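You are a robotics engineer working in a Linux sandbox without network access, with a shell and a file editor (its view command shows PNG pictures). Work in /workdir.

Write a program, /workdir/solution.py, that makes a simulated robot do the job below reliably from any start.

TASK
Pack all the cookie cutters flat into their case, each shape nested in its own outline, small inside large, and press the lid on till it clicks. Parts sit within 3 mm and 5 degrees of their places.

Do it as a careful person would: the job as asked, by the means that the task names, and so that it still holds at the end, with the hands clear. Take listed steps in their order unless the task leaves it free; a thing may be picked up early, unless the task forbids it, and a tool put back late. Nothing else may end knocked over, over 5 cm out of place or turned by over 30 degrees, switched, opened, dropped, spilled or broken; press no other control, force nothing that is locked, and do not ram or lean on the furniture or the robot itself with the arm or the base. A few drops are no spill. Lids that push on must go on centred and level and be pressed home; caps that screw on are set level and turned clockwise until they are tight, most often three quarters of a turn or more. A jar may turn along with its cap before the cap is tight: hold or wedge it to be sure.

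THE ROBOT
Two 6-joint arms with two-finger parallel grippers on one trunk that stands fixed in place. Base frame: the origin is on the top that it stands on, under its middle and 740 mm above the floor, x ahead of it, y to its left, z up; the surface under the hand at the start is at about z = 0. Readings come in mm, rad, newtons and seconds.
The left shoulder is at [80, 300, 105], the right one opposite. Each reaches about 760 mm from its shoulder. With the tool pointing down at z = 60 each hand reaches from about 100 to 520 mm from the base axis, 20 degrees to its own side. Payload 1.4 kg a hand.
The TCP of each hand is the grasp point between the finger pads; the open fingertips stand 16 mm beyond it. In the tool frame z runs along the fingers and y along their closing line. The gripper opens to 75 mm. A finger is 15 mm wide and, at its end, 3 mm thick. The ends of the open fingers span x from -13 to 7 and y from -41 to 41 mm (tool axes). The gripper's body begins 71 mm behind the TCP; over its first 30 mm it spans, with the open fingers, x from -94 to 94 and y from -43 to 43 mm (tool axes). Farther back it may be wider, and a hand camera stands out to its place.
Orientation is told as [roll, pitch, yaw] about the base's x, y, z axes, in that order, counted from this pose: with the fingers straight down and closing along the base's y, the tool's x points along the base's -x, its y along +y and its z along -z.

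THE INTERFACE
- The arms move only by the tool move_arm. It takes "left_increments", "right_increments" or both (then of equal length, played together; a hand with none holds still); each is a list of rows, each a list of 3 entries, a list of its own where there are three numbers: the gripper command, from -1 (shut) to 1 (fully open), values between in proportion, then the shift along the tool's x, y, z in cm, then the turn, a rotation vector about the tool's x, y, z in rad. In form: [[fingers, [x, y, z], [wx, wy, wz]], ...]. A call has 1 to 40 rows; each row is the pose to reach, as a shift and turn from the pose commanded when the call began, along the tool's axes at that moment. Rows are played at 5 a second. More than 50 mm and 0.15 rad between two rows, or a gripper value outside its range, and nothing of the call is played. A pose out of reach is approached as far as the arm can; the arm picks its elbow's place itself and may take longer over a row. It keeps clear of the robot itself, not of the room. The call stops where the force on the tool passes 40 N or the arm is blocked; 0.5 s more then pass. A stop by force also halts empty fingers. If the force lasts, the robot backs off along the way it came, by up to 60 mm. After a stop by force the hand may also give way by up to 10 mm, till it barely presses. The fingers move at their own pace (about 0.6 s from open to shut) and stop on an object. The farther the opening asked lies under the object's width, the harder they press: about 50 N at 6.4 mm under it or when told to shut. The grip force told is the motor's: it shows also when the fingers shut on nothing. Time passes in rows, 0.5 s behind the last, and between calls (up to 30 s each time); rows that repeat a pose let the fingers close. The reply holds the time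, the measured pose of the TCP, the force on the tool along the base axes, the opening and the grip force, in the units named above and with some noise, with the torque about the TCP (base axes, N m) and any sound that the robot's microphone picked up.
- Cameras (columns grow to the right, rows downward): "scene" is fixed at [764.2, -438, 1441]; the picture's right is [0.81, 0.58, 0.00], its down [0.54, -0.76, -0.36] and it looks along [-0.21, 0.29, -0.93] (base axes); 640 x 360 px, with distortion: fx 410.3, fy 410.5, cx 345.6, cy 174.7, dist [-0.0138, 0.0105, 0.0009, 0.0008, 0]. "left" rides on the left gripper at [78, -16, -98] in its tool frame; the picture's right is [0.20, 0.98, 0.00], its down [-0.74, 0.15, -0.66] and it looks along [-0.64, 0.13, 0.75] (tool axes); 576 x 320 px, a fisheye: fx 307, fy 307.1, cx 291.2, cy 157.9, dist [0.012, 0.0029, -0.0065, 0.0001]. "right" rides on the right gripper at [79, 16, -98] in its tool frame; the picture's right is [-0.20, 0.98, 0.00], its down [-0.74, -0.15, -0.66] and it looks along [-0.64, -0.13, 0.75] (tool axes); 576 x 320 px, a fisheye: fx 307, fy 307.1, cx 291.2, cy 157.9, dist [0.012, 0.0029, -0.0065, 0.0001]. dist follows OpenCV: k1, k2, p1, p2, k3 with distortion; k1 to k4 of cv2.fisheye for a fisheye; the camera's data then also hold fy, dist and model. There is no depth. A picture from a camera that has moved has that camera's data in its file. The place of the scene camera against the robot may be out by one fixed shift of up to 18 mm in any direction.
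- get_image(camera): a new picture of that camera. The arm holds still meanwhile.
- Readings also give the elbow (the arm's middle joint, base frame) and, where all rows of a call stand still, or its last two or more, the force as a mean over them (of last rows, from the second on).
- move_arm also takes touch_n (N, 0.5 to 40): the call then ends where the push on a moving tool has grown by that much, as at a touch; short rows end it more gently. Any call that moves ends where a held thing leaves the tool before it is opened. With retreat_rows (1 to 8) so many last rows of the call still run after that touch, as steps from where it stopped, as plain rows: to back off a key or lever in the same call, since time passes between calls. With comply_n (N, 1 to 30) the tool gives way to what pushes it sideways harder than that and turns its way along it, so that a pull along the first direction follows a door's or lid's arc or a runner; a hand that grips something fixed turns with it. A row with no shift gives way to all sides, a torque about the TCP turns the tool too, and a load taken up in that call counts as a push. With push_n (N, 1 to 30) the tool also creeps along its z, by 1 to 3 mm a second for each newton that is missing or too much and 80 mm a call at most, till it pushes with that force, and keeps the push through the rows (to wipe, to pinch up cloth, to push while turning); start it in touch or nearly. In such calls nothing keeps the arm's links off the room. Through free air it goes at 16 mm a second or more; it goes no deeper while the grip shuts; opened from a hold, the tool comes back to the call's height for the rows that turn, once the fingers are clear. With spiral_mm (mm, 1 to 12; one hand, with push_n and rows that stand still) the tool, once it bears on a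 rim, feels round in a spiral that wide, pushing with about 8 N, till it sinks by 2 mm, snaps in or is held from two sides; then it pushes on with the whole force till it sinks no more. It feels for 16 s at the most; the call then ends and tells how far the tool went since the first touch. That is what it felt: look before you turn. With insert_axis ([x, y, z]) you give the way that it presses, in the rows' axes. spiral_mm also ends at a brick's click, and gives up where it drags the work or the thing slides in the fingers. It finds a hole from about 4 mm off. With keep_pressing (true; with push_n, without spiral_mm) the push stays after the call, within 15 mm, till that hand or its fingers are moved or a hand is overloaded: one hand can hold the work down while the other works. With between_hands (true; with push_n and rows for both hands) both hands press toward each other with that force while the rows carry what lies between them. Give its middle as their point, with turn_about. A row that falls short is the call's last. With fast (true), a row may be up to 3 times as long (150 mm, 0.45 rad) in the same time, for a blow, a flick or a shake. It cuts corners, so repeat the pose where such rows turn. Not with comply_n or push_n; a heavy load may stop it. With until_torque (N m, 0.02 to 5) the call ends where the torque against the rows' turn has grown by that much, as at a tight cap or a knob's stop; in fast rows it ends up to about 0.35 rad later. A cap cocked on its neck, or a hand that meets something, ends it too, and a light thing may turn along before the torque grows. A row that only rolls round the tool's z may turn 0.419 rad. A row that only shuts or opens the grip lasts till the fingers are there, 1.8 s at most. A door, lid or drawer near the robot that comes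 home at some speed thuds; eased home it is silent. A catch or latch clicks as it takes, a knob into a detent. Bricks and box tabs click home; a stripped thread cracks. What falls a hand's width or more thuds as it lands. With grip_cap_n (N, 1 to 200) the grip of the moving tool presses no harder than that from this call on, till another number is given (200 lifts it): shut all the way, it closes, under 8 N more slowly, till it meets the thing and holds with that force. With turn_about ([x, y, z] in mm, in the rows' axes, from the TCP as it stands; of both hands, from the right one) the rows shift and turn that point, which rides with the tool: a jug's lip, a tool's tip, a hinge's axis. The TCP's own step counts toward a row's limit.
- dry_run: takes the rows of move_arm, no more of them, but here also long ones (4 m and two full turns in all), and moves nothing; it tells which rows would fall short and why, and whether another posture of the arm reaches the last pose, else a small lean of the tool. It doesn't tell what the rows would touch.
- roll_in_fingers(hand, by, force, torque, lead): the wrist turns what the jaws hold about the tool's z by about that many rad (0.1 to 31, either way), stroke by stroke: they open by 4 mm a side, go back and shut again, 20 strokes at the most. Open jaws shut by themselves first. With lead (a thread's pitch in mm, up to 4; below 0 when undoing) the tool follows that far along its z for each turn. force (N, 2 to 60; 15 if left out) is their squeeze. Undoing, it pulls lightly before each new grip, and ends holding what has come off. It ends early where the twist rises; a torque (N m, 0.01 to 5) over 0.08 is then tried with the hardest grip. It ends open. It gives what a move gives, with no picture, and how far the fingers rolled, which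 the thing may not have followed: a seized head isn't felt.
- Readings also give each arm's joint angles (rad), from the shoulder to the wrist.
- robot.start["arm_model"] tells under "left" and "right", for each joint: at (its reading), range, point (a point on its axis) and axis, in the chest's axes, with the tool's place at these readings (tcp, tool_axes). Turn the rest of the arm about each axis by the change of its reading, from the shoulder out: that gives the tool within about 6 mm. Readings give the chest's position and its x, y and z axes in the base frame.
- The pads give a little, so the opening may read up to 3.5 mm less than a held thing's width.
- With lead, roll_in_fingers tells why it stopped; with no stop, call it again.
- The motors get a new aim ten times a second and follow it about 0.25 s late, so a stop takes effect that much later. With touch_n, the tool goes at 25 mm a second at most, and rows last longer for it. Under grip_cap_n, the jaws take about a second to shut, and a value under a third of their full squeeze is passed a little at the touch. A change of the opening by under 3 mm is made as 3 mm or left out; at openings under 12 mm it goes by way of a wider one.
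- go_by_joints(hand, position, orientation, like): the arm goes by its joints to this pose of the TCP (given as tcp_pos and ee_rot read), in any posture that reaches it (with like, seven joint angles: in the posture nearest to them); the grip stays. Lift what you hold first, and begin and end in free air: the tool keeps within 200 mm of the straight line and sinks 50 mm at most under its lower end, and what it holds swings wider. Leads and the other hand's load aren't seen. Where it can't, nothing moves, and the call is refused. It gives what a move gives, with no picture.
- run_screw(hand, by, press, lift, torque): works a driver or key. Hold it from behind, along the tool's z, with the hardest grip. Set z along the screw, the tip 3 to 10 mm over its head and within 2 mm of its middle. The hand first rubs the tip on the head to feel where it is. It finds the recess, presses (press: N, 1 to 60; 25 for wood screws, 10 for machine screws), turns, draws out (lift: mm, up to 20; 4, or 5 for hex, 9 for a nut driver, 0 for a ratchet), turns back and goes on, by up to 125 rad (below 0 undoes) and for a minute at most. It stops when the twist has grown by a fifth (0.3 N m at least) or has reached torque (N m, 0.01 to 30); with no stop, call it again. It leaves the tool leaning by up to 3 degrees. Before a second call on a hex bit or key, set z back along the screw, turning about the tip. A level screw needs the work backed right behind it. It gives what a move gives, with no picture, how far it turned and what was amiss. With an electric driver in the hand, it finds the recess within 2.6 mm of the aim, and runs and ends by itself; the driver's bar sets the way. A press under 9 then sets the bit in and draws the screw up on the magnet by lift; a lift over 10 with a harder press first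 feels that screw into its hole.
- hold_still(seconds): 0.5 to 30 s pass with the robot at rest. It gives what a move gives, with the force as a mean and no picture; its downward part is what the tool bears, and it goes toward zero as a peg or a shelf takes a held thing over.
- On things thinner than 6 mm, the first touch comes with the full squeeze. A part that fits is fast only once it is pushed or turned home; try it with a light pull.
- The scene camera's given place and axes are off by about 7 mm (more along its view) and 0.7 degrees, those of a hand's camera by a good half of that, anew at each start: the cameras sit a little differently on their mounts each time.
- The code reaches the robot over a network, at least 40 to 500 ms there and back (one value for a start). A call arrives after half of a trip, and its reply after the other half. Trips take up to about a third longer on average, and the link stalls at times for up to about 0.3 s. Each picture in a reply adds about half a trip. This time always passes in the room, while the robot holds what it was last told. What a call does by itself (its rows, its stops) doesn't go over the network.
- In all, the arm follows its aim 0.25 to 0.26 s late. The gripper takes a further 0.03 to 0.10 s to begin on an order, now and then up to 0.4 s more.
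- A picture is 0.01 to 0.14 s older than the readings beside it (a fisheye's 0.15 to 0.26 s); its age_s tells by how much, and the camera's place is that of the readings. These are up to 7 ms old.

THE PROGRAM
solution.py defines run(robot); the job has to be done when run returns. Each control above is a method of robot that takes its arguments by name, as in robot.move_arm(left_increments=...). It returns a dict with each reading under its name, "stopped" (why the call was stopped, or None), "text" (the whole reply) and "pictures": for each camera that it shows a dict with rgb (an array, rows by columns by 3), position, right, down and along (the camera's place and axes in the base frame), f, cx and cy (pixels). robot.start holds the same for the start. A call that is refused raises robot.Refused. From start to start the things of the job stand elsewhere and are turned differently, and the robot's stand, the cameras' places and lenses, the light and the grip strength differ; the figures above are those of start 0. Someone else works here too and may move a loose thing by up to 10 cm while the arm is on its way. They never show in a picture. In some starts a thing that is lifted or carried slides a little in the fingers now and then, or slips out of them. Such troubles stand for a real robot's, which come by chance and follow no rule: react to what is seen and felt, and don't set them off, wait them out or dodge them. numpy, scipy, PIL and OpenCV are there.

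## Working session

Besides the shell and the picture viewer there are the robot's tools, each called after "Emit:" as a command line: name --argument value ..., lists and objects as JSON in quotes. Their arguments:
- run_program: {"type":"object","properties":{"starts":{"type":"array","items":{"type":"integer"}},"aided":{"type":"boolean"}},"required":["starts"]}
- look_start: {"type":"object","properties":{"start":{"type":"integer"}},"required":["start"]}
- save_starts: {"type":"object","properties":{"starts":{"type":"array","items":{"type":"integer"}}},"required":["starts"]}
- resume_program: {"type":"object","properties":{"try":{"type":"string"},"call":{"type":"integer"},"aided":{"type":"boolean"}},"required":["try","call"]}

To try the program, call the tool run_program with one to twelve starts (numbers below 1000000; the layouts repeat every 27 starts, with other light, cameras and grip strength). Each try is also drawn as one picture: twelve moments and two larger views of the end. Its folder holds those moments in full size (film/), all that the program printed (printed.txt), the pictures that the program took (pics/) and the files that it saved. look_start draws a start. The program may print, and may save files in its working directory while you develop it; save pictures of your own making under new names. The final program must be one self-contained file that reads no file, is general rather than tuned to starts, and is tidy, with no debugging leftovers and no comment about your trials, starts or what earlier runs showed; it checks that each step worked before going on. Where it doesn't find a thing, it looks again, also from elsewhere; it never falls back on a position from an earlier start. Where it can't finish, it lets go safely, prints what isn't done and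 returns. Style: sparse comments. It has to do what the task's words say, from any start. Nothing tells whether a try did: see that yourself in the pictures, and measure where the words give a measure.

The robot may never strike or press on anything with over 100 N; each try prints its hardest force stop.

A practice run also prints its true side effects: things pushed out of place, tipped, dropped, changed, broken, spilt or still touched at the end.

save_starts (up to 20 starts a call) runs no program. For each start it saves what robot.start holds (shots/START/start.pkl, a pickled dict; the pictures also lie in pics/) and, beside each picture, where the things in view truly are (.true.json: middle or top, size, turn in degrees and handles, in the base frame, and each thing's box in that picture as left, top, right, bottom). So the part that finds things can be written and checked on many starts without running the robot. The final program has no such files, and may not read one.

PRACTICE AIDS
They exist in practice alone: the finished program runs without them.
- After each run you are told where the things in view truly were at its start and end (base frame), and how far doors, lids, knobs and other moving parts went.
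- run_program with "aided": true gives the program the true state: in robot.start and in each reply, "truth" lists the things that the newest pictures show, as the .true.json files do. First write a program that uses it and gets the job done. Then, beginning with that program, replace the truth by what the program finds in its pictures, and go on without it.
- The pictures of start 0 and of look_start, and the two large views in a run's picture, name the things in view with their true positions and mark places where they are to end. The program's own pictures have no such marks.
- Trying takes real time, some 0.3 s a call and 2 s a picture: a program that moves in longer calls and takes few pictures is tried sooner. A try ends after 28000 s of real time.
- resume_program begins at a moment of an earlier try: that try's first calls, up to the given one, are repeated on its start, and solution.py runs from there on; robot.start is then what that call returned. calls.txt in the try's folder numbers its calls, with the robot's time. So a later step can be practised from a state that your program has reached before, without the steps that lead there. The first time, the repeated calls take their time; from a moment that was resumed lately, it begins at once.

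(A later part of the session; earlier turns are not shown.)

```bash
cd /workdir && cat src/50_arm.py
```

```text
class Joints:
    """Drives an arm by its joint angles, allowing for the friction and the play of its gears."""

    PLAY = np.array([2.6, 0, 0, 0, 0, 0]) / 1000
    GAIN = np.array([.6, .8, 1.1, .45, .4, .6])
    SCATTER = np.array([2.5, 3., 2.8, 1.2, 1.5, 2.5]) / 1000
    STIFFNESS = np.array([80, 80, 80, 12, 10, 10]) * 1000

    def __init__(self, robot, side):
        self.robot, self.side, self.chain = robot, side, Chain(robot.start, side)
        self.drag = np.array([[4, 14, 9, 9, 8, 8], [4, 17, 17, 9, 8, 8]]) / 1000
        self.stick = np.array([[5, 22, 14, 10, 13, 15], [5, 29, 21, 11, 13, 15]]) / 1000
        self.opening, self.q, self.heard = 75., np.zeros(6), ''
        self.read(robot.start)
        self.aim, self.sure = self.motor, False

    def read(self, reply):
        q = np.array(reply[self.side + '_joint angles'])[[0, 1, 3, 4, 5, 6]] - [0, 0, 0, 0, PI / 2, 0]
        if self.side == 'left':
            q *= [-1, 1, 1, 1, -1, -1]
        weight = np.array([10, 10, 10, 1500, 1500, 1500])
        J = self.chain.jacobian(q) * weight[:, None]
        miss = twist(inv(self.chain.forward(q)) @ read_pose(reply, self.side)) * weight
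        self.motor = q + np.linalg.solve(J.T @ J + 2000 ** 2 * np.eye(6), J.T @ miss)
        self.q = np.clip(self.q, self.motor - self.PLAY, self.motor + self.PLAY)
        self.width = reply[self.side + '_finger_gap']
        self.heard += ' '.join(line for line in reply.get('text', '').splitlines() if 'heard' in line)
        self.reply = reply

    def balls(self, q):
        """Centres and radii of balls that enclose the arm."""
        hand = apply(self.chain.forward(q), [[-35, 0, -95], [0, 0, 0], [80, 0, -105]])
        line = np.vstack([self.chain.base * [1, 1, 0], self.chain.base, self.chain.joints(q), hand])
        line = np.c_[line, (35, 40, 42, 40, 45, 60, 40, 30)]
        return (line[:-1] + np.linspace(0, 1, 7)[:, None, None] * np.diff(line, axis=0)).reshape(-1, 4)

    def anchor(self):
        """Makes the commanded pose known again, by an absolute order to stay in place."""
        q = np.clip(self.motor, self.chain.low + [.03, .03, .05, .03, .03, .03], self.chain.high - .03)
        T = self.chain.forward(q)
        angles = Rotation.from_matrix((T @ DOWN)[:3, :3]).as_euler('xyz')
        try:
            self.read(self.robot.go_by_joints(hand=self.side, position=T[:3, 3].tolist(), orientation=angles.tolist(),
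                                              like=list(self.reply[self.side + '_joint angles'])))
        except self.robot.Refused:
            log('ANCHOR refused')  #D
            return
        self.aim, self.sure = q, True

    def rows(self, path):
        back, rows, turn = inv(self.chain.forward(self.aim)), [], np.zeros(3)
        for q in path:
            d = twist(back @ self.chain.forward(q))
            turn = min(d[3:], d[3:] - 2 * PI * unit(d[3:]), key=lambda w: norm(w - turn))
            rows.append([self.opening / 37.5 - 1, (d[:3] / 10).tolist(), turn.tolist()])
        return {self.side + '_increments': rows}

    def objection(self, path):
        """What the robot has against a path: None, or 'way', or 'end' if its last pose is at fault."""
        orders = self.in_range(self.orders(path, 38.)[0])
        text = self.robot.dry_run(**self.rows(orders[::-((len(orders) - 1) // 40 + 1)][::-1]))['text']
        log('dry', text[:200], quiet=True) if 'short' in text else 0  #D
        return None if 'short' not in text else 'end' if 'no clear posture' in text else 'way'

    def in_range(self, path):
        return np.clip(path, self.chain.low + .002, self.chain.high - .002)

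    def play(self, path, **options):
        """Plays joint angles as rows and tells whether they ran to their end."""
        for k in range(0, len(path), 24):
            part = self.in_range(path[k:k + 24])
            self.read(self.robot.move_arm(**self.rows(part), **options))
            self.aim = part[-1]
            if self.reply['stopped'] or 'out of reach' in self.reply['text'] or 'short' in self.reply['text']:
                log('STOP', self.reply['text'].split('_elbow')[-1].replace('\n', ' ')[:400])  #D
                self.aim, self.sure = self.motor, False
                return False
        return True

    def grip(self, opening, **options):
        self.opening = min(opening, 75.)
        self.play([self.aim], **options)

    def spaced(self, path, step, careful=True):
        """The path after its first point, cut into rows of at most step mm."""
        fine = [a + (b - a) * k / 4 for a, b in zip(path, path[1:]) for k in range(4)] + path[-1:]
        poses = [self.chain.forward(q) for q in fine]
        sizes = [max(np.multiply(gap(A, B), (1, 330))) for A, B in zip(poses, poses[1:])]
        # Quick moves of a stretched arm read as a large force.
        sizes = np.maximum(sizes, [np.abs(b - a)[1:3].max() * 300 / max(a[2] - FOREARM_BEND, .15) * careful
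                                   for a, b in zip(fine, fine[1:])])
        length = np.r_[0, np.cumsum(sizes) + 1e-6 * np.arange(1, len(fine))]
        marks = np.linspace(0, length[-1], int(length[-1] / step) + 2)[1:]
        return list(np.array([np.interp(marks, length, column) for column in np.array(fine).T]).T)

    def friction(self, table, way, q):
        """How far an order has to lead each joint that goes that way. The shoulder's friction grows with its load."""
        return way * table[(way < 0).astype(int), range(6)] * [1, 1.25 * self.chain.loads(q)[0] + .25, 1, 1, 1, 1]

    def orders(self, path, step):
        """Rows that lead each joint along a path by its friction, with the joints' last ways and changes."""
        link, way, legs = self.q, np.zeros(6), [[self.aim]]
        for q in path:
            change = q - link
            if (change * way < -.002)[1:3].any():  # a heavy joint has to arrive before it turns back
                legs.append(legs[-1][-1:])
            way = np.where(np.abs(change) > .002, np.sign(change), way)
            link = np.where(np.abs(change) > .002, q, link)
            legs[-1].append(q + self.friction(self.drag, way, q) + way * self.PLAY)
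        return [q for leg in legs for q in self.spaced(leg, step) + leg[-1:] * 2], way, change

    def follow(self, path, step=38., free=True, **options):
        """Runs through joint angles and, in free air, learns the joints' friction from where they stop."""
        orders, way, change = self.orders(path, step)
        self.q = self.q - 10 * way
        done = self.play(orders, **options)
        log('follow', (self.q - path[-1]) * 1000, way.astype(int), quiet=True)  #D
        if done and free:
            short = (path[-1] - self.q) * way * (np.abs(change) > .008)
            self.drag[(way < 0).astype(int), range(6)] += np.clip(.3 * short, -.003, .003)
        return done

    def pressed(self, q, force):
        """The order that makes the tool bear down with that force where it rests at q."""
        return q - force * self.chain.jacobian(q)[:3].T @ self.chain.forward(q)[2, :3] / self.STIFFNESS

    def nudge(self, change, free=True):
        """Shifts joints by small angles with one pulse just past their static friction."""
        before, sign, way, joint = self.motor, np.sign(change), (change < 0).astype(int), np.arange(6)
        turn = np.where(change != 0, self.q + change + sign * self.PLAY - before, 0)
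        peak, end = before + self.friction(self.stick, sign, before) + turn / self.GAIN, before + turn
        if not self.play(self.spaced([self.aim, peak], 46., False) + self.spaced([peak, end], 46., False) + [end]):
            raise Trouble('the arm was stopped')
        short = (end - self.motor) * sign * free
        log('nudge', turn * 1000, (self.motor - before) * 1000, self.stick[way, joint] * abs(sign) * 1000, quiet=True)  #D
        self.stick[way, joint] = np.clip(self.stick[way, joint] + np.clip(.6 * short / self.GAIN, -.006, .005), 0, .06)

    def best_nudge(self, J, miss):
        """The joint shifts that best undo a weighted miss, given that each shift scatters."""
        best, least, size = np.zeros(6), dot(miss, miss), dot(J.T, J.T)
        for used in itertools.product((False, True), repeat=6):
            used = np.array(used)
            if used.any() and not (used[2] and self.q[2] < FOREARM_BEND + .45):  # a stretched elbow jumps
                A, change = J[:, used], np.zeros(6)
                change[used] = np.linalg.solve(A.T @ A + np.diag(.012 * size[used] + 1), A.T @ miss)
                cost = norm(J @ change - miss) ** 2 + dot(size, used * self.SCATTER ** 2 + .012 * change ** 2)
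                if cost < least:
                    best, least = change, cost
        return best


FINGER = np.array([[16, -7.1, 5.5, 2.1], [-15.2, -30, 8, 6.2], [-49.8, -47, 8.3, 20.5], [-63.7, -64, 9.7, 24]])


def finger_solids(side, width):
    """A finger as three wedges, in the tool's frame."""
    cuts = np.array([[[x, side * (width / 2 + .8 + y), z] for x in (back, front) for y in (0, thick)]
                     for z, back, front, thick in FINGER])
    return np.concatenate([cuts[:-1], cuts[1:]], axis=1)


class Arm(Joints):
    """An arm that learns from its camera how its true pose differs from the readings.

    The state of the Kalman filter: joint offsets (6), sag under load (3), the
    camera's seat (6), and x, y, yaw of the case (3) and of one other thing (3).
    """

    SLOT = {'case': slice(15, 18), 'thing': slice(18, 21)}

    def __init__(self, robot, side):
        super().__init__(robot, side)
        self.state = np.r_[np.zeros(6), .018, -.03, .03, np.zeros(12)]
        self.cover = np.diag(np.r_[.002, [.04] * 5, .012, .025, .03, [4.] * 3, [.007] * 3, [1e3] * 6] ** 2)
        self.seat, self.seated = pose((79, 16 if side == 'right' else -16, -98)), False
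        self.last_look = self.q

    def offsets(self, q, state):
        return state[:6] + np.r_[0, state[6:9] * (self.chain.loads(q) - [.6, .35, 0]), 0, 0]

    def tool(self, q=None, state=None):
        q, state = self.q if q is None else q, self.state if state is None else state
        return self.chain.forward(q + self.offsets(q, state))

    def mount(self, state=None):
        state = self.state if state is None else state
        return pose(state[9:12], state[12:15]) @ self.seat

    def camera(self):
        return self.tool() @ self.mount()

    def angles(self, T):
        """The readings at which the tool truly has pose T."""
        q = self.chain.inverse(T)
        return q - self.offsets(q - self.state[:6], self.state)

    def margin(self, T):
        """How far the joints stay from their ends at pose T, both truly and as they read."""
        return min(self.chain.margin(self.angles(T)), (self.chain.inverse(T)[2] - FOREARM_BEND - .1) / 2)

    def loosen(self):
        """Allows for a change of the joints' offsets, as under a new load."""
        self.cover[:6, :6] += np.diag([.002, .008, .008, .012, .008, .008]) ** 2

    def look(self, empty):
        """A picture of the hand's camera, with the gripper marked as blocking it."""
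        view = View(self.robot.get_image(camera=self.side)['pictures'][self.side])
        if not self.seated:
            self.seat, self.seated = inv(read_pose(self.reply, self.side)) @ view.told, True
        moved, self.last_look = np.abs(self.q - self.last_look).sum(), self.q
        self.cover[:12, :12] += np.diag([.002] * 6 + [0] * 3 + [.25] * 3) ** 2 * moved
        if empty and self.width > 12:
            for side in (-1, 1):
                self.find_fingertip(view, finger_solids(side, self.width))
        solids = np.vstack([finger_solids(side, self.width) for side in (-1, 1)])
        mask = view.paint(apply(inv(self.mount()), solids))
        mask[PALM_ROW + 3:, 100:480] = 1
        view.blocked = cv2.dilate(mask, np.ones((7, 7), np.uint8)).astype(np.float32)
        view.mount, view.slot = self.mount(), (self.width / 2 + 2) * (self.width > 28)
        return view

    def correct(self, predict, noise, gate):
        """One iterated Kalman step; predict gives the miss for a state."""
        state = self.state
        for _ in range(3):
            miss = predict(state)
            J = np.array([predict(state + 1e-5 * e) - miss for e in np.eye(len(state))]).T / 1e-5
            S = J @ self.cover @ J.T + noise(J)
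            miss = miss + J @ (self.state - state)
            K = np.linalg.solve(S, J @ self.cover).T
            state = self.state - K @ miss
        if miss @ np.linalg.solve(S, miss) > gate ** 2:
            return False
        self.state, self.cover = state, self.cover - K @ S @ K.T
        return True

    def find_fingertip(self, view, solids):
        """Learns the camera's seat, which changes a little with the posture, from where a fingertip shows."""
        def pixel(state):
            return view.pixel(apply(inv(self.mount(state)), solids[0, :4].mean(0)))

        tip = pixel(self.state)
        u, v = (tip - [20, 16]).astype(int)
        shape = view.paint(apply(inv(self.mount()), solids), (u, v), (40, 44), 8).astype(np.float32)
        shape = cv2.GaussianBlur(cv2.resize(shape, (40, 44), interpolation=cv2.INTER_AREA), (0, 0), .7)
        window = cv2.GaussianBlur(view.rgb[v - 26:v + 70, u - 26:u + 66].max(2), (0, 0), .7)
        edge, slope = np.dstack(np.gradient(-shape)), np.dstack(np.gradient(window))
        slope /= np.sqrt(cv2.dilate(dot(slope, slope), np.ones((5, 5))) + 9)[..., None]
        score = cv2.matchTemplate(slope, edge, cv2.TM_CCORR) * norm(edge).max() / dot(edge, edge).sum()
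        _, best, _, at = cv2.minMaxLoc(cv2.resize(score, None, fx=10, fy=10, interpolation=cv2.INTER_CUBIC))
        seen = tip + (np.array(at) + .5) / 10 - 26.5
        took = best > .92 and self.correct(lambda state: pixel(state) - seen, lambda J: np.eye(2) * .7 ** 2, 4)  #D
        log('tip', best, seen - tip, took, self.state[9:12], quiet=True)  #D
        return  #D
        if best > .92:
            self.correct(lambda state: pixel(state) - seen, lambda J: np.eye(2) * .7 ** 2, 4)

    def place_of(self, slot, state=None):
        return flat(*(self.state if state is None else state)[self.SLOT[slot]])

    def learn(self, slot, fit, fresh=False):
        """Takes in the sight of a thing that stands flat on the table, and tells where it is."""
        def miss(state):
            return twist(inv(fit.place) @ inv(self.tool(self.q, state) @ self.mount(state)) @ self.place_of(slot, state))

        def noise(J):
            play = J[:, :6] * np.array([3, 1, 1, 1.5, 2, 2]) / 1000
            floor = np.array([.3, .3, .6, .006, .006, .004]) ** 2
            return 3 * np.linalg.inv(fit.information) + np.diag(floor) + play @ play.T

        part = self.SLOT[slot]
        self.cover[part, part] += np.diag([1, 1, .02]) ** 2 * (slot == 'thing')
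        if fresh or not self.correct(miss, noise, 6):
            T = self.camera() @ fit.place
            self.state[part] = T[0, 3], T[1, 3], yaw_of(T)
            self.cover[part] = self.cover[:, part] = 0
            self.cover[part, part] = np.diag([100., 100., .3]) ** 2
            self.correct(miss, noise, 6)
        return self.place_of(slot)

    def miss(self, point, goal, q=None):
        """How a frame that rides on the tool lies off a goal, along and about the goal's axes."""
        return twist(inv(goal) @ self.tool(q) @ point)

    def turns_for(self, point, goal, shift):
        """The turns of the base, the shoulder and the wrist that shift such a frame along the goal's axes."""
        joints = np.array([BY_BASE, BY_SHOULDER, BY_WRIST])
        J = np.array([self.miss(point, goal, self.q + 1e-5 * e) - self.miss(point, goal) for e in joints]).T / 1e-5
        return np.linalg.solve(J[:3], shift) @ joints

    def trim(self, point, goal, tolerance, tries=4):
        """Nudges on till the readings have the frame within the tolerance of the goal."""
        for _ in range(tries):
            now = self.miss(point, goal)
            if norm(now / tolerance) < 1:
                break
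            J = np.array([self.miss(point, goal, self.q + 1e-5 * e) - now for e in np.eye(6)]).T / 1e-5
            now[2] = np.clip(now[2], -7, 7)
            change = self.best_nudge(J / np.c_[tolerance], -now / tolerance)
            if not change.any():
                break
            self.nudge(change * min(1, .04 / np.abs(change).max()))

    def shoulder_turn(self, T, drop):
        """The change of the joints that lowers pose T by the shoulder. Near the arm's foot the wrist keeps the way steep."""
        reach = norm(T[:2, 3] - self.chain.base[:2]) - SHOULDER
        if reach < 240:
            return self.turns_for(inv(self.tool()) @ T, pose(T[:3, 3]), (0, 0, -drop)) * (BY_SHOULDER + BY_WRIST)
        return BY_SHOULDER * drop / reach

    def swung(self, T, rise):
        return self.tool(self.q - self.shoulder_turn(T, rise)) @ inv(self.tool()) @ T

    def sink(self, point, goal):
        """Brings a frame to the goal's height by the shoulder, in short steps, unless the other joints yield."""
        start, way = self.q, self.shoulder_turn(goal, 1.)
        for attempt in range(5):
            height = self.miss(point, goal)[2]
            yielded = gap(self.tool(), self.tool(start + way * (self.q - start)[1] / way[1]))[0]
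            if abs(height) < 1.2 or height > 0 and yielded > 1.5:
                break
            self.nudge(way * min(height, 4.), free=attempt == 0)
```

```bash
cd /workdir && cat src/75_pack.py
```

```text
class Packer(Worker):
    """Packs the cutters from the smallest on, each larger one lowered over those in its pocket."""

    def __init__(self, robot):
        super().__init__(robot)
        self.redone = dict.fromkeys(POCKETS, 0)

    def fit_packed(self, view, case, cutter, spread, reaches=(6, 4, 3, 2, 2), shift=np.eye(4)):
        others = [(c.body, case @ c.place) for c in self.table.nests[cutter.shape] if c is not cutter]
        others += self.load_in_view() + [(case_body(), case)]
        return view.fit(cutter.body, case @ cutter.place @ shift, spread, reaches, others)

    def seek_packed(self, view, case, cutter):
        """Fits a cutter that lies flat in its pocket, but may have been pushed."""
        spread = (3, 3, .3, .008, .008, .08)
        fit = self.fit_packed(view, case, cutter, spread)
        shifts = [flat(*xy) for xy in np.r_[circle(4, 6), circle(8, 10)]] + [flat(0, 0, .2), flat(0, 0, -.2)]
        if not fit.good(.72):
            fit = best_fit([fit] + [self.fit_packed(view, case, cutter, spread, shift=T) for T in shifts], 20)
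        return fit

    def see_inner(self, view, case, cutter):
        """Measures a packed cutter that the held one partly hides, the more so the lower it is."""
        high = (inv(case) @ self.sight)[2, 3] > CASE_FLOOR + HEIGHT + 9
        fit = self.seek_packed(view, case, cutter) if high else self.fit_packed(view, case, cutter, (2, 2, .3, .008, .008, .05))
        steady = self.fit_packed(view, case, cutter, (.1, .1, .1, .002, .002, .002), (2, 2))
        log('  nest', cutter.level, high, fit.share, steady.share, fit.count, twist(inv(self.table.seat(cutter.shape)) @ inv(case) @ fit.place) * [1, 1, 1, 1e3, 1e3, 1e3], quiet=True)  #D
        if fit.good(min(max(steady.share + .17, .5), .75), 20):
            cutter.place = levelled(inv(case) @ fit.place, CASE_FLOOR)
        elif high and not steady.good(.3, 10):
            raise Trouble(f'the {cutter} does not show in its pocket')

    def see_pocket(self, seat, over_nest):
        """Where the held cutter has to go: on its seat, or else round the one that stands there."""
        view, cutter, before = self.look(), self.held, self.table.case
        case = self.see_case(view)
        self.see_held(view, case)
        if case is None or gap(before, self.table.case)[0] > 20:
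            raise Trouble('the case is not where it was')
        if over_nest:
            inner = self.table.nests[cutter.shape][-1]
            self.see_inner(view, case, inner)
            turn = wrap(yaw_of(inner.place) - yaw_of(seat), 2 * PI / SYMMETRY[cutter.shape])
            seat = flat(*inner.place[:2, 3], yaw_of(seat) + turn, CASE_FLOOR)
        goal = self.arm.camera() @ case @ seat
        if cutter.shape == 'round':
            goal = goal @ flat(0, 0, yaw_of(inv(goal) @ self.arm.tool() @ self.grasp))
        return goal

    def line_up(self, seat, over_nest, height):
        """Holds the cutter a little above a height, such that the shoulder lowers it onto its goal there."""
        arm, cutter = self.arm, self.held
        lean = np.interp(self.plan.polar(arm.tool()[:2, 3])[1], (170, 300), (.02, .035))
        tolerance = np.array([.55, .55, 2.2, lean, lean, 1 if cutter.shape == 'round' else .022])
        threaded = bool(self.table.nests[cutter.shape]) and not over_nest
        for attempt in range(9):
            goal = raised(self.see_pocket(seat, over_nest), height)
            rise = arm.miss(self.grasp, goal)[2]
            stop = arm.swung(goal, np.clip(rise, 4.5, 6))
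            miss = arm.miss(self.grasp, stop)
            log('line up', height, rise, miss * [1, 1, 1, 1e3, 1e3, 1e3], norm(miss / tolerance))  #D
            if norm(miss / tolerance / [1, 1, 1.5, 2, 2, 1]) < 1.15 + .15 * attempt:
                return goal
            if self.plan.rate(goal @ inv(self.grasp), arm.width, [cutter.shape], 0) == np.inf:
                raise Trouble(f'the {cutter} sits too badly in the fingers')
            if rise < 2.5:
                arm.sink(self.grasp, stop)
            if attempt % 3 == 2:
                arm.anchor()
            if not threaded and (norm(miss[:2]) > 5 or miss[2] > 8 or norm(miss[3:]) > .08):
                self.move([arm.angles(raised(stop, 4) @ inv(self.grasp))], step=8)
            arm.trim(self.grasp, stop, tolerance, 4 + int(max(miss[2], 0) / 6))
        raise Trouble(f'the {cutter} could not be lined up')

    def pass_rim(self, seat, over_nest, rim):
        """Lowers the held cutter past a rim of that height."""
        arm = self.arm
        for _ in range(3):
            goal = self.line_up(seat, over_nest, rim - 1)
            arm.sink(self.grasp, raised(goal, -min(3.5, rim - 1.5)))
            miss = arm.miss(self.grasp, self.see_pocket(seat, over_nest))
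            log('passed', rim, miss * [1, 1, 1, 1e3, 1e3, 1e3])  #D
            if miss[2] + 20 * norm(miss[3:5]) < max(rim - .3, 4) and norm(miss[:2]) < 2.5:
                return
            arm.sink(self.grasp, raised(goal, 5))
            if over_nest:
                self.move([arm.angles(raised(goal, 25) @ inv(self.grasp))], step=8)
        raise Trouble(f'the {self.held} does not go in')

    def centre_nest(self, seat):
        """Steers the held cutter past its seat, so that its wall pushes a stray one inside it to the middle."""
        cutter = self.held
        inner = max(self.table.nests[cutter.shape], key=lambda c: norm((c.place - seat)[:2, 3]))
        off = (inner.place - seat)[:2, 3]
        if norm(off) > 1.7:
            play = (NEST_STEP - WALL) * (inner.level - cutter.level)
            log('SHEPHERD', str(inner), off)  #D
            self.line_up(flat(*-unit(off) * (play - .7)) @ seat, False, CASE_RIDGE - CASE_FLOOR + 1)
            inner.place = flat(*-off + .7 * unit(off)) @ inner.place

    def insert(self):
        """Sets the held cutter into its pocket. False if this grip does not allow it."""
        arm, plan, table, cutter = self.arm, self.plan, self.table, self.held
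        if arm is not self.main or not table.due(cutter) or tilt_of(self.grasp @ DOWN) > .5 or arm.width < 15:
            return False
        seats = [table.seat(cutter.shape, k) for k in range(SYMMETRY[cutter.shape])]
        costs = [plan.rate_fine(table.case @ seat @ inv(self.grasp), arm.width + 14, [cutter.shape]) for seat in seats]
        for seat in (seats[k] for k in np.argsort(costs)[:8] if costs[k] < np.inf):
            goal = arm.angles(table.case @ seat @ inv(self.grasp))
            path = self.way_to(plan.lifted(goal, HEIGHT + 15), [goal])
            if path:
                break
            plan.shunned.append(self.goal)
        else:
            return False
        self.travel(path)
        if table.nests[cutter.shape]:
            self.pass_rim(seat, True, HEIGHT)
            self.centre_nest(seat)
        try:
            self.pass_rim(seat, False, CASE_RIDGE - CASE_FLOOR if cutter.level == 0 else 2.5)
        except Trouble:
            miss = arm.miss(self.grasp, table.case @ seat)
            log('LOW trouble', miss)  #D
            if arm.width < self.held_width - 12 or norm(miss[:2]) > 3 or miss[2] > 12:
                raise
        cutter.place = levelled(inv(table.case) @ arm.tool() @ self.grasp, CASE_FLOOR)
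        table.nests[cutter.shape].append(cutter)
        self.let_go()
        self.check_nest(cutter.shape, at_hand=True)
        return True

    def off_seat(self, cutter):
        """A packed cutter's distance from its seat in mm, and its turn or lean in degrees."""
        off = inv(self.table.seat(cutter.shape)) @ cutter.place
        turn = wrap(yaw_of(off), 2 * PI / SYMMETRY[cutter.shape]) * (cutter.shape != 'round')
        return norm(off[:3, 3]), np.degrees(max(abs(turn), tilt_of(off), abs(off[2, 3]) / 30))

    def measure_nest(self, view, case, nest):
        """How far each cutter of a nest is off its seat; nan for those that do not show."""
        outer, off = nest[-1], np.full((len(nest), 2), np.nan)
        lying, free = self.seek_packed(view, case, outer), self.fit_packed(view, case, outer, (4, 4, 4, .1, .1, .1))
        log('CHECK', str(outer), lying.share, free.share, twist(inv(case @ self.table.seat(outer.shape)) @ lying.place)[:2], twist(inv(case @ self.table.seat(outer.shape)) @ free.place)[:5] * [1, 1, 1, 1e3, 1e3])  #D
        if lying.good(max(.62, free.share - .12)):
            outer.place = levelled(inv(case) @ lying.place, CASE_FLOOR)
            off[-1] = self.off_seat(outer)
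        elif free.good(.75):
            outer.place = inv(case) @ free.place
            off[-1] = self.off_seat(outer)
        for k, cutter in reversed(list(enumerate(nest[:-1]))):
            fit = self.fit_packed(view, case, cutter, (1.5, 1.5, .3, .008, .008, .03), (4, 3, 2, 2))
            if fit.good(.6, 20):
                cutter.place = levelled(inv(case) @ fit.place, CASE_FLOOR)
                off[k] = self.off_seat(cutter)
        log('  inner', off.ravel())  #D
        return off

    def check_nest(self, shape, at_hand=False):
        """Looks at a nest, from more sides if in doubt, and marks a cutter that has to be set in anew."""
        table, nest, sights = self.table, self.table.nests[shape], []
        limit = np.minimum(np.array([2.3, 3.8]) * (1 + .1 * self.redone[shape]), (2.9, 4.8))
        if nest[-1].level > 0:  # the next larger cutter will centre this nest
            limit[0] = 4.5
        for attempt in range(-at_hand, 4):
            target = apply(table.case @ table.seat(shape), HEIGHT * UP)
            view = self.go_and_look(target, attempt) if attempt >= 0 else self.look()
            case = self.see_case(view)
            if case is None:
                self.find_case()
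                continue
            off = self.measure_nest(view, case, nest)
            if np.isfinite(off[-1]).all():
                sights.append(off)
                bad = np.ma.median(np.ma.masked_invalid(sights), axis=0).filled(0) > limit
                unseen = nest[-1].level == 0 and np.isnan(sights).all(0).any()
                if len(sights) == 3 or not (bad.any() or unseen):
                    break
        if sights and not bad.any():
            return
        self.redone[shape] += 1
        if not sights:
            cutter = table.unpack(shape)
            trouble, cutter.shape = Trouble(f'the {cutter} does not show in its pocket'), None
            raise trouble
        nest[np.argmax(bad[:, 1]) if bad[:, 1].any() else -1].faulty = True
        raise Trouble(f'the {nest[np.argmax(bad.any(1))]} is not on its seat')

    def find_cutter(self, spot):
        """Looks for the cutter that the table has at a spot. None if there is none."""
        near = spot.place[:2, 3]
        for attempt in range(3):
            view = self.go_and_look(np.r_[near, HEIGHT / 2], attempt)
            cutter = self.spot_cutter(view, spot.level, near, 40 + 40 * attempt)
            if cutter:
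                return cutter
        log('PHANTOM', str(spot), near)  #D
        self.table.remove(spot)
        self.table.empty_spots.append(spot)
        self.survey()
        return None

    def search(self, level):
        """Looks all over the table for a cutter, first where the scene picture does not show it bare."""
        table = self.table
        unknown = cv2.blur(np.float32(table.top.top & ~table.top.bare), (61, 61))
        targets = [xy for xy in GRID[::58, ::58].reshape(-1, 2)
                   if table.overhang[cell(xy)] < 30 and self.plan.polar(xy)[1] < 780]
        for xy in [table.case[:2, 3]] + sorted(targets, key=lambda xy: -unknown[cell(xy)]):
            view = self.go_and_look(np.r_[xy, HEIGHT / 2], len(self.plan.shunned), heights=(150, 200))
            self.spot_cutter(view, level, xy, 130)
            self.survey()
            spots = [c for c in table.loose if c.level == level]
            if spots:
                return spots
        table.empty_spots.clear()
        raise Trouble(f'a {SIZES[level]} cutter was not found')

    def take(self, spot):
        cutter, plan = spot if spot.shape else self.find_cutter(spot), self.plan
        return cutter is not None and (self.pick(cutter, lambda: plan.picks(cutter, cutter.place), self.see_again)
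                                       or self.pick(cutter, lambda: plan.pinches(cutter), self.see_again))

    def fetch(self, spot):
        """Takes a cutter or one that is in its way, with the other arm if need be."""
        cutter = spot if spot.shape else self.find_cutter(spot)
        if cutter is None or self.take(cutter):
            return
        near = [c for c in self.table.loose
                if c is not cutter and gap(c.place, cutter.place)[0] < c.radius + cutter.radius + 25]
        if any(self.take(other) for other in sorted(near, key=lambda c: c.level) if other in self.table.loose):
            return
        if self.nearer_to_idle(cutter):
            self.change_arms()
            if self.take(cutter):
                return
        trouble, cutter.shape = Trouble(f'there is no clear way to the {cutter}'), None
        raise trouble

    def next_cutter(self):
        """The cutter to take next: one that lies amiss in the case, else one of the smallest. None if all are in."""
        table = self.table
        strays = [c for c in table.loose if table.covers(c.place[:2, 3]) and table.missing(c.level)]
        if strays:
            return max(strays, key=lambda c: c.place[2, 3])
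        for shape, nest in table.nests.items():
            if any(cutter.faulty for cutter in nest):
                return table.unpack(shape)
        for level in (3, 2, 1, 0):
            if table.missing(level):
                spots = [c for c in table.loose if c.level == level] or self.search(level)
                return min(spots, key=lambda c: abs(self.plan.polar(c.place[:2, 3])[1] - 330) - 1000 * bool(c.shape))
        return None

    def stow(self):
        """Packs the held cutter, or else stands it aside for a better grip."""
        cutter, plan = self.held, self.plan
        self.attempts += 1
        if self.attempts > 1:
            self.find_case()
        if self.attempts > 2 or not self.insert():
            self.set_aside(lambda place: any(grip.cost < 50 for grip in plan.picks(cutter, place)))
            if self.attempts > 1 and self.table.nests[cutter.shape]:
                self.check_nest(cutter.shape)
        self.survey()

    def pack_next(self):
        """Packs one more cutter. True once all are in and have been looked over."""
        if self.held is None:
            if self.arm is not self.main:
                self.change_arms()
            cutter = self.next_cutter()
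            if cutter is None:
                for shape in POCKETS:
                    self.check_nest(shape)
                return True
            self.fetch(cutter)
        if self.held is not None:
            self.stow()
        return False

    def pack(self):
        if not any(self.persist(self.pack_next, 10) for _ in range(60)):
            raise Trouble('the cutters did not all go in')
```

```bash
cd /workdir && cat src/70_hand.py
```

```text
# ---------------------------------------------------------------- seeing and handling

ROUGH = (8, 8, 6, 4, 3, 2, 2)


class Worker:
    """One arm at work, with what it knows of the table. The other arm stays folded."""

    def __init__(self, robot):
        self.robot, self.arm, self.idle = robot, Arm(robot, 'left'), Arm(robot, 'right')
        self.table = Table((self.arm, self.idle))
        self.main = self.plan = self.goal = self.held = self.sight = None
        self.held_width = self.attempts = 0

    @property
    def grasp(self):
        """The held thing in the tool's frame; sight has it in the camera's."""
        return self.arm.mount() @ self.sight

    def survey(self, picture=None):
        picture = picture or self.robot.get_image(camera='scene')['pictures']['scene']
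        self.table.update(View(picture), np.vstack([POLE] + [arm.balls(arm.q) for arm in (self.arm, self.idle)]))
        if isinstance(self.held, Lid):
            self.table.lid = None
        log('survey', ' '.join(f'{c.level}{(c.shape or "")[:2]}' for c in self.table.loose), self.table.shift())  #D

    def fold(self, arm, radius):
        arm.anchor()
        goal = hand_pose(*arm.chain.base[:2] + (radius, 0), 100, 0, 0)
        if not arm.follow([arm.angles(blend(arm.tool(), goal, s)) for s in np.linspace(0, 1, 6)[1:]]):
            print(f'The {arm.side} arm did not fold all the way.')

    def prepare(self):
        """Folds both arms out of the view, chooses the one nearer to the case and calibrates it there."""
        table = self.table
        if self.main is None:
            self.survey(self.robot.start['pictures']['scene'])
            for radius in (210, 170):
                for arm in (self.arm, self.idle):
                    self.fold(arm, radius)
                self.survey()
                if table.case is not None:
                    break
            else:
                raise Trouble('the case was not found')
            self.arm, self.idle = sorted((self.arm, self.idle), key=lambda arm: norm(arm.chain.base - table.case[:3, 3]))
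            self.main = self.arm
            self.fold(self.idle, 175)
        self.calibrate()

    def calibrate(self):
        """Looks at the case from three sides, which tells how the arm's readings and the scene camera are off."""
        table, told = self.table, self.table.case
        self.plan = Planner(self.arm, self.idle, table)
        self.find_case(fresh=True)
        for roll in (1.3, -1.3):
            if self.go_to_first(self.plan.viewpoints(apply(table.case, (0, 0, CASE_FLOOR)), [roll], [85, 110])):
                self.see_case(self.look(), wide=True)
        table.trust['case'] = 1
        self.stand_back(0)
        place, share = table.top.case
        if share > .5 and norm((place - told)[:2, 3]) > 35:
            told = place
        log('SHIFT', (table.case - told)[:2, 3], share, (table.case - place)[:2, 3])  #D
        table.shift_by((table.case - told)[:2, 3])
        table.trust['case'] = .68
        self.survey()
        self.stand_back(1)

    def change_arms(self):
        if not self.go_to_first([hand_pose(*self.arm.chain.base[:2] + (radius, 0), 100, 0, 0) for radius in (175, 210)]):
            raise Trouble('the arm could not be folded')
        self.arm, self.idle = self.idle, self.arm
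        self.calibrate()

    def nearer_to_idle(self, thing):
        at = thing.place[:2, 3]
        return self.arm is self.main and norm(at - self.idle.chain.base[:2]) < norm(at - self.arm.chain.base[:2])

    def move(self, path, **options):
        if not self.arm.follow(path, **options):
            raise Trouble('the arm was stopped')

    def travel(self, path):
        self.move(path)
        self.arm.anchor()

    def climb(self):
        """Goes up to the travel height; after a stop, by a way that the robot agrees to."""
        arm = self.arm
        for path in self.plan.escapes(arm.q):
            if arm.sure or not path or not arm.objection(path):
                break
        else:
            path = self.plan.climb(arm.q)
        if path:
            self.move(path, step=18)
        if not arm.sure:
            arm.anchor()

    def way_to(self, q, onward=()):
        """A clear way to the joint angles that the robot has agreed to, or None."""
        if not self.arm.sure:
            self.climb()
        self.goal = self.arm.tool(([q] + list(onward))[-1])
        for path in itertools.islice(self.plan.routes(self.arm.q, q), 12):
            objection = self.arm.objection(path + list(onward))
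            if objection != 'way':
                return None if objection else path
        return None

    def go_to_first(self, poses):
        for T in poses[:16]:
            path = self.way_to(self.arm.angles(T))
            if path:
                self.travel(path)
                return True
        return False

    def go_and_look(self, target, attempt, **options):
        """Takes a picture of a point, from a different side at each attempt."""
        rolls = [(0, .8, -.8, 1.6, -1.6), (.8, 1.6), (-.8, -1.6), (0,)][attempt % 4]
        if self.held is None:
            self.arm.opening = 75.
        if not (self.go_to_first(self.plan.viewpoints(target, rolls, **options))
                or self.go_to_first(self.plan.viewpoints(target))):
            log('no viewpoint', target)  #D
        return self.look()

    def stand_back(self, attempt):
        """Takes a scene picture with the arm out of the way, to one side or the other."""
        swings = np.linspace(-1.2, 1.2, 9)
        poses = [hand_pose(*self.arm.chain.base[:2] + 200 * unit_at(swing), 110, swing, 0) for swing in swings]
        costs = [3 * self.plan.rate(T, 75) for T in poses] + swings * (-1) ** attempt
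        self.go_to_first([poses[k] for k in np.argsort(costs) if costs[k] < np.inf])
        self.survey()

    def look(self):
        return self.arm.look(empty=self.held is None)

    def contents(self, case):
        return [(cutter.body, case @ cutter.place) for nest in self.table.nests.values() for cutter in nest[-1:]]

    def load_in_view(self):
        return [] if self.held is None else [(self.held.body, self.sight)]

    def see_case(self, view, wide=False, fresh=False):
        """The case in the camera's frame, or None."""
        body, start = case_body(), inv(self.arm.camera()) @ self.table.case

        def fit_from(T, slide, reaches=ROUGH):
            T = view.slide(body, T, slide, self.load_in_view() + self.contents(T)) if slide else T
            return view.fit(body, T, (15, 15, 15, .08, .08, .1), reaches, self.load_in_view() + self.contents(T))

        fit = fit_from(start, 0)
        if fresh or not fit.good(.62, 60):
            turns = np.arange(4) * PI / 2 if wide and not any(self.table.nests.values()) else [0]
            starts = [start @ flat(0, 0, turn + more) for turn in turns for more in ((0, .14, -.14) if wide else [0])]
            fit = best_fit([fit_from(T, 80 if wide else 40) for T in starts] + [fit], 50)
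            if wide and not fit.good(.62, 60):
                starts = [pose(unit(start[:3, 3]) * farther) @ T for T in starts for farther in (-34, -17, 0, 17, 34)]
                fit = best_fit([fit_from(T, 80, (14, 11) + ROUGH) for T in starts] + [fit], 50)
        log('case', fit.share, fit.count, twist(inv(start) @ fit.place) * [1, 1, 1, 1e3, 1e3, 1e3], quiet=True)  #D
        if not fit.good(.5, 50):
            return None
        self.table.case, self.table.trust['case'] = self.arm.learn('case', fit, fresh), .68
        return fit.place

    def find_case(self, fresh=False):
        for attempt in range(5):
            view = self.go_and_look(apply(self.table.case, (0, 0, CASE_FLOOR)), attempt, heights=(110, 150))
            if self.see_case(view, True, fresh) is not None:
                return
            self.table.trust['case'] = .35
            self.stand_back(attempt)
        raise Trouble('the case was not found')

    def match_cutter(self, view, level, near, radius, foot):
        """The best fit and the shape of a cutter of that size that lies on the table or, with a foot over 0, on a thing."""
        table, camera = self.table, self.arm.camera()
        case = inv(camera) @ table.case
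        others = self.contents(case) + [(case_body(), case)] if foot else []
        packed = [apply(table.case, c.place[:3, 3])[:2] for nest in table.nests.values() for c in nest if c.level == level]

        def covers(xy):
            if not foot:
                return table.covers(xy, 6)
            return sum((norm(xy - at) < 34 - NEST_STEP * level for at in packed), ~table.covers(xy, 45)) > 0

        def best(starts, spread):
            fits = [(view.fit(cutter_body(shape, level), inv(camera) @ T, spread, others=others), shape) for shape, T in starts]
            return max(fits, key=lambda f: f[0].share * (f[0].count > 30), default=(Fit(None, 0, 0, None), None))

        guesses = view.guess_cutters(camera, level, table.missing(level), near, radius, foot, covers)
        fit, shape = best(guesses[:6], (8, 8, 5, .04, .04, .2))
        if guesses and not fit.good(.72):
            tilts = [pose(HEIGHT * UP + z * UP, np.r_[turn, 0]) @ pose(-HEIGHT * UP)
                     for z in (5, 18) for turn in np.vstack([[0, 0], circle(.33, 6)])]
            fit, shape = best([(shape, T @ tilt) for shape, T in guesses[:3] for tilt in tilts], (10, 10, 10, .2, .2, .2))
        log('spot', level, near, foot, shape, fit.share, fit.count)  #D
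        return fit, shape

    def spot_cutter(self, view, level, near, radius):
        """The cutter of that size that shows around a point, or None. The table takes note of it."""
        table = self.table
        for foot in (0., CASE_RIDGE)[:1 + table.covers(near, radius)]:
            fit, shape = self.match_cutter(view, level, near, radius, foot)
            if fit.good(.72) and norm(fit.place[:3, 3]) < 400:
                break
        else:
            return None
        cutter = Cutter(level, None, shape)
        self.note(cutter, fit, fresh=True)
        for old in [c for c in table.loose if c.level == level]:
            if old.shape == shape or norm((old.place - cutter.place)[:2, 3]) < 40:
                table.loose.remove(old)
                if not old.shape and not foot:
                    table.refine_shift((cutter.place - old.place)[:2, 3])
        table.loose.append(cutter)
        return cutter

    def note(self, cutter, fit, fresh=False):
        place = self.arm.camera() @ fit.place
        if abs(place[2, 3]) < 10 + 5 * fresh and tilt_of(place) < .08 and not self.table.covers(place[:2, 3]):
            self.arm.learn('thing', fit, fresh)
            place = self.arm.camera() @ fit.place
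        cutter.place = levelled(place, place[2, 3]) if tilt_of(place) < .06 else place

    def see_again(self, cutter):
        view, back = self.look(), inv(self.arm.camera())
        others = self.contents(back @ self.table.case) + [(case_body(), back @ self.table.case)]
        for slide in (False, True):
            start = view.slide(cutter.body, back @ cutter.place, 30) if slide else back @ cutter.place
            fit = view.fit(cutter.body, start, (8, 8, 6, .04, .04, .1), ROUGH, others)
            log('again', fit.share, fit.count, twist(inv(back @ cutter.place) @ fit.place) * [1, 1, 1, 1e3, 1e3, 1e3], quiet=True)  #D
            if fit.good(.62 if slide else .7):
                return self.note(cutter, fit)
        trouble, cutter.shape = Trouble(f'the {cutter} is not where it was'), None
        raise trouble

    def see_held(self, view, case=None, known=True):
        """Measures how the thing sits in the fingers. A faint picture does not overrule a known pose."""
        body, start = self.held.body, self.sight
        others = [] if case is None else self.contents(case) + [(case_body(), case)]
        fit = view.fit(body, start, (4, 4, 4, .08, .08, .1), ROUGH, others)
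        if not fit.good(.78):
            pad = inv(self.arm.mount()) @ PAD
            starts = [view.slide(body, pad @ pose(turn=(0, turn, 0)) @ inv(pad) @ start, 30)
                      for turn in (0, .2, -.2, .4, -.4)]
            starts += [pad @ flat(0, 0, turn, 6) @ inv(pad) @ start for turn in (0, .08, -.08)]
            for _ in range(2):
                fit = best_fit([view.fit(body, T, (8, 8, 8, .2, .2, .2), ROUGH, others) for T in starts] + [fit])
                starts = [fit.place]
            steady = view.fit(body, start, (.1, .1, .1, .002, .002, .002), (2, 2), others)
            log('steady', steady.share, fit.share, quiet=True)  #D
            if known and steady.share > max(fit.share - .17, .3):
                return
        log('held', fit.share, fit.count, twist(inv(start) @ fit.place) * [1, 1, 1, 1e3, 1e3, 1e3], quiet=True)  #D
        if not fit.good(.55):
            raise Trouble(f'the {self.held} does not show in the fingers')
        self.sight = fit.place

    def holds(self):
        """Whether the thing is still in the fingers."""
        if self.held_width > 20 and self.arm.width < 8:
            return False
        try:
            self.see_held(self.look())
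        except Trouble:
            return self.arm.width > 8
        return True

    def hover(self, thing, grips):
        """Goes to just over the first grip that has a clear way, and returns that grip or None."""
        for grip in grips:
            goal = self.arm.angles(thing.place @ inv(grip.open) @ grip.back)
            path = self.way_to(self.plan.lifted(goal, 34), [goal])
            if path:
                log('pick', str(thing), thing.place[:3, 3], 'cost', grip.cost, 'q', goal * 1000, 'tilt', tilt_of(inv(grip.open) @ DOWN), grip.opening)  #D
                self.arm.opening = grip.opening
                self.travel(path)
                return grip
        return None

    def approach(self, thing, grip):
        """The joint angles at which the hovering tool comes down. For a far cutter the elbow stays as it is."""
        arm, goal = self.arm, thing.place @ inv(grip.open) @ grip.back
        if grip.foot is None:
            return arm.angles(goal)
        tip = grip.open @ grip.foot
        return arm.q + arm.turns_for(tip, goal @ tip, -arm.miss(tip, goal @ tip)[:3])

    def reach(self, thing, grips, see):
        """Sets the open fingers about a thing. grips() plans for its place, and see() measures that anew."""
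        arm, plan = self.arm, self.plan
        for attempt in range(2):
            grip = self.hover(thing, grips())
            if grip is None:
                return None
            see(thing)
            goal = self.approach(thing, grip)
            off = norm((arm.tool() - arm.tool(goal))[:2, 3])
            if arm.chain.margin(goal) > .018 and off < (30 if grip.foot is None else 7 + 8 * attempt):
                break
        else:
            raise Trouble(f'the {thing} is not where it was')
        if off > 8:
            self.move([plan.lifted(goal, 34)], step=12)
        self.move([plan.lifted(goal, rise) for rise in (28, 19, 10, 0)], step=12)
        see(thing)
        tolerance = np.array([2, 2, 1.2, .05, .05, 1 if thing.shape in ('round', 'lid') else .06])
        if grip.foot is not None:
            arrived = self.creep(thing, grip)
        elif grip.back[2, 3]:
            arm.trim(inv(grip.back) @ grip.open, thing.place, tolerance * [3, 1.5, 2, 2, 2, 2], 2)
            arrived = self.glide(thing.place @ inv(grip.open), -grip.back[2, 3])
        else:
            log('at grasp', arm.miss(grip.open, thing.place) * [1, 1, 1, 1e3, 1e3, 1e3])  #D
            arm.trim(grip.open, thing.place, tolerance)
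            log('at grasp', arm.miss(grip.open, thing.place) * [1, 1, 1, 1e3, 1e3, 1e3])  #D
            arrived = norm(arm.miss(grip.open, thing.place) / tolerance) < 2.6
        if not arrived:
            self.back_off(grip)
            raise Trouble(f'the fingers did not get down beside the {thing}')
        return grip

    def creep(self, cutter, grip):
        """Slides the lower fingertip over the table up to the wall: the shoulder bears down while the wrist leans out."""
        arm, tip, order = self.arm, grip.open @ grip.foot, None
        for attempt in range(9):
            foot = cutter.place @ grip.foot
            miss = arm.miss(tip, foot)[:3]
            log('creep', miss, tilt_of(arm.tool() @ DOWN), cutter.place[:3, 3], tilt_of(cutter.place), arm.motor * 1000, (arm.aim - arm.motor) * 1000)  #D
            if miss[0] > -1.6 - .15 * attempt and (miss[2] < 4 or miss[0] > 1.5):
                return miss[2] < 4 and abs(miss[1]) < 4.5
            step = arm.turns_for(tip, foot, -miss * [1, 1, 0])
            if order is None and abs(step[0]) > .0018 and attempt < 3:
                arm.nudge(step * BY_BASE)
            else:
                if order is None:
                    order = arm.motor + arm.friction(arm.drag, BY_SHOULDER, arm.q) + arm.shoulder_turn(foot, miss[2] + 6)
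                else:
                    order = order + arm.shoulder_turn(foot, .7 * max(miss[2] - 1.5, 0))
                    order += step * min(.8, .025 / abs(step[3])) * (miss[2] < 6)
                if not arm.play(arm.spaced([arm.aim, order], 8, False) + [order] * 2):
                    return False
            self.see_again(cutter)
        return False

    def glide(self, goal, length):
        """Goes along the fingers to a little past the goal, in steps that each make up for the miss of the one before."""
        arm, lead = self.arm, np.zeros(3)
        past = max([0] + [d for d in range(8) if arm.angles(goal @ pose((0, 0, d)))[2] > FOREARM_BEND + .22])
        for ahead in np.linspace(9 - length, past, int((length + past) / 7)):
            stop = goal @ pose((0, 0, ahead))
            self.move([arm.angles(pose(lead) @ stop)], step=6, free=False)
            miss = (stop - arm.tool())[:3, 3]
            log('glide', miss, arm.q[2])  #D
            lead += miss
            lead -= stop[:3, 2] * (lead @ stop[:3, 2]) / 2
        return norm(miss) < 9

    def back_off(self, grip):
        arm = self.arm
        arm.grip(grip.opening)
        if grip.back[2, 3]:
            self.move([arm.angles(arm.tool() @ grip.back)], step=6, free=False)

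    def tip_up(self, cutter, grip):
        """Hooks the upper finger over a far cutter's rim and draws back, so that the wall leans into the fingers."""
        arm, tip, foot = self.arm, grip.open @ grip.foot, cutter.place @ grip.foot
        arm.play([arm.aim + BY_WRIST * (arm.motor - arm.aim + .045)])
        arm.grip(grip.opening - 4 - 6 * np.cos(tilt_of(grip.open @ DOWN)))
        order = arm.motor + .045 * BY_WRIST + arm.friction(arm.drag, -BY_SHOULDER, arm.q) / 2
        arm.play([order])
        for _ in range(3):
            left = 11 + arm.miss(tip, foot)[0]
            if left > 1.5:
                order = order + arm.turns_for(tip, foot, (-min(left, 7), 0, 0)) * (BY_SHOULDER + BY_WRIST)
                arm.play(arm.spaced([arm.aim, order], 5, False) + [order])
        log('tipped', arm.miss(tip, foot)[:3], arm.width)  #D

    def shut(self, thing, grip, force):
        arm = self.arm
        if grip.foot is not None:
            self.tip_up(thing, grip)
        arm.grip(0, grip_cap_n=force)
        log('take', str(thing), grip.width, arm.width, arm.miss(grip.open, thing.place)[:3])  #D
        if not -7 < arm.width - grip.width < 5:
            self.back_off(grip)
            raise Trouble(f'the fingers missed the {thing}')

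    def pick(self, thing, grips, see):
        """Takes a thing, lifts it and looks how it sits. False if there is no way to it."""
        arm, grip = self.arm, self.reach(thing, grips, see)
        if grip is None:
            return False
        self.shut(thing, grip, 200. if thing.shape == 'lid' else 18.)
        self.held, self.sight, self.held_width, self.attempts = thing, inv(arm.mount()) @ grip.shut, arm.width, 0
        self.plan.carry(grip.shut, thing.outline)
        self.table.remove(thing)
        self.climb()
        self.see_held(self.look(), known=False)
        self.plan.carry(self.grasp, thing.outline)
        return True

    def let_go(self, rise=34.):
        arm, self.held = self.arm, None
        self.plan.carry()
        arm.grip(arm.width + 14)
        self.move([self.plan.lifted(arm.q, rise * s) for s in (.3, .6, 1)], step=12)

    def free_places(self, radius):
        """Spots of bare table in easy reach with room for a thing of that radius, and their costs."""
        table, base = self.table, self.main.chain.base[:2]
        xy = base + np.vstack([circle(r, int(r / 6)) for r in range(240, 580, 35)])
        inner = morph(table.top.top, cv2.MORPH_ERODE, 2 * radius + 40)
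        xy = xy[inner[cell(xy)] & (norm(xy) > radius + 110) & (xy[:, 0] > base[0])
                & (norm(xy - self.arm.chain.base[:2]) < 580) & (norm(xy - self.idle.tool()[:2, 3]) > radius + 130)]
        room = table.room(np.c_[xy, np.zeros(len(xy))], ['table']) - radius
        xy, room = xy[room > 18], room[room > 18]
        return xy, 40 / room + 8 * ring_mean(~table.bare, 0, radius + 12)[cell(xy)] + np.abs(norm(xy - base) - 380) / 100

    def lowest_rest(self):
        """The held thing just over the table: level, or else leaning on its edge so that the hand stays clear."""
        tool, P = inv(self.grasp), self.held.outline
        corners = np.vstack([np.c_[P, np.full(len(P), z)] for z in (0, HEIGHT)])
        for lean in np.arange(0, tilt_of(tool @ DOWN) + .01, .1):
            T = pose(turn=lean * unit(np.cross(UP, tool[:3, 2])))
            T = raised(T, -apply(T, corners)[:, 2].min())
            X, want = self.plan.points(T @ tool, self.arm.width + 14)
            height = (want - X[:, 2])[:-len(P)].max() + .5
            if height < 7:
                break
        return raised(T, max(height, 0))

    def set_aside(self, handy):
        """Stands the held thing on a free spot, if possible in a pose that is handy for the next grip."""
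        arm, plan, table, thing = self.arm, self.plan, self.table, self.held
        (xy, costs), rest, options = self.free_places(thing.radius), self.lowest_rest(), []
        costs += norm(xy - arm.tool()[:2, 3]) / 200
        for k in np.argsort(costs)[:40]:
            places = [flat(*xy[k], yaw) @ rest for yaw in np.arange(12) * PI / 6]
            rates = [plan.rate(place @ inv(self.grasp), arm.width + 14) for place in places]
            options += [(costs[k] + rates[j], places[j]) for j in np.argsort(rates)[:3]]
        places = [place for cost, place in sorted(options, key=lambda o: o[0]) if cost < np.inf]
        plan.carry()
        best = list(itertools.islice((place for place in places[:80] if handy(levelled(place))), 1))
        plan.carry(self.grasp, thing.outline)
        for place in best + places[:12]:
            goal = arm.angles(place @ inv(self.grasp))
            path = self.way_to(plan.lifted(goal, 36), [goal])
            if path:
                break
        else:
            raise Trouble(f'there is no free spot for the {thing}')
        log('aside', place[:2, 3], len(best), tilt_of(place), place[2, 3])  #D
        self.travel(path)
        if not self.holds():
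            raise Trouble(f'the {thing} has slipped out')
        place = flat(*place[:2, 3], yaw_of(place @ inv(rest))) @ self.lowest_rest()
        goal = arm.angles(place @ inv(self.grasp))
        self.move([plan.lifted(goal, rise) for rise in (20, 10, 0)], step=10, free=False)
        log('put down', arm.miss(self.grasp, place) * [1, 1, 1, 1e3, 1e3, 1e3])  #D
        if (arm.tool() @ self.grasp - place)[2, 3] > 9:
            table.bare &= norm(GRID - place[:2, 3]) > 60
            raise Trouble(f'the {thing} does not come down on the table')
        table.add(thing, levelled(arm.tool() @ self.grasp))
        self.let_go()

    def recover(self, attempt):
        """Gets back to a known state after a trouble."""
        arm, table, thing = self.arm, self.table, self.held
        if self.plan is None:
            return
        self.plan.shunned += [] if self.goal is None else [self.goal]
        if thing is not None:
            arm.grip(0)
            if not self.holds():
                print(f'The {thing} has slipped out of the fingers.')
                table.add(thing if thing.shape == 'lid' else Cutter(thing.level, None), levelled(arm.tool() @ self.grasp))
                self.held = None
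                self.plan.carry()
        self.climb()
        if attempt > 2:
            self.stand_back(attempt)
        else:
            self.survey()

    def persist(self, step, tries):
        """Repeats a step that went wrong."""
        for attempt in range(tries):
            try:
                if attempt:
                    self.recover(attempt)
                return step()
            except (Trouble, self.robot.Refused) as trouble:
                log('TROUBLE', trouble)  #D
                if attempt == tries - 1:
                    raise Trouble(trouble)
                print(f'Trying again: {trouble}.')

    def let_go_safely(self):
        try:
            self.persist(lambda: self.held is None or self.set_aside(lambda place: True), 3)
        except Trouble:
            height = self.table.room(self.plan.points(self.arm.tool(), self.arm.width)[0]).min()
            self.arm.follow([self.plan.lifted(self.arm.q, -height * s) for s in (.3, .6, 1)], step=8, free=False)
            self.arm.grip(75)
            self.held = None
        if self.plan is not None:
            self.arm.follow(self.plan.climb(self.arm.q), step=18)
```

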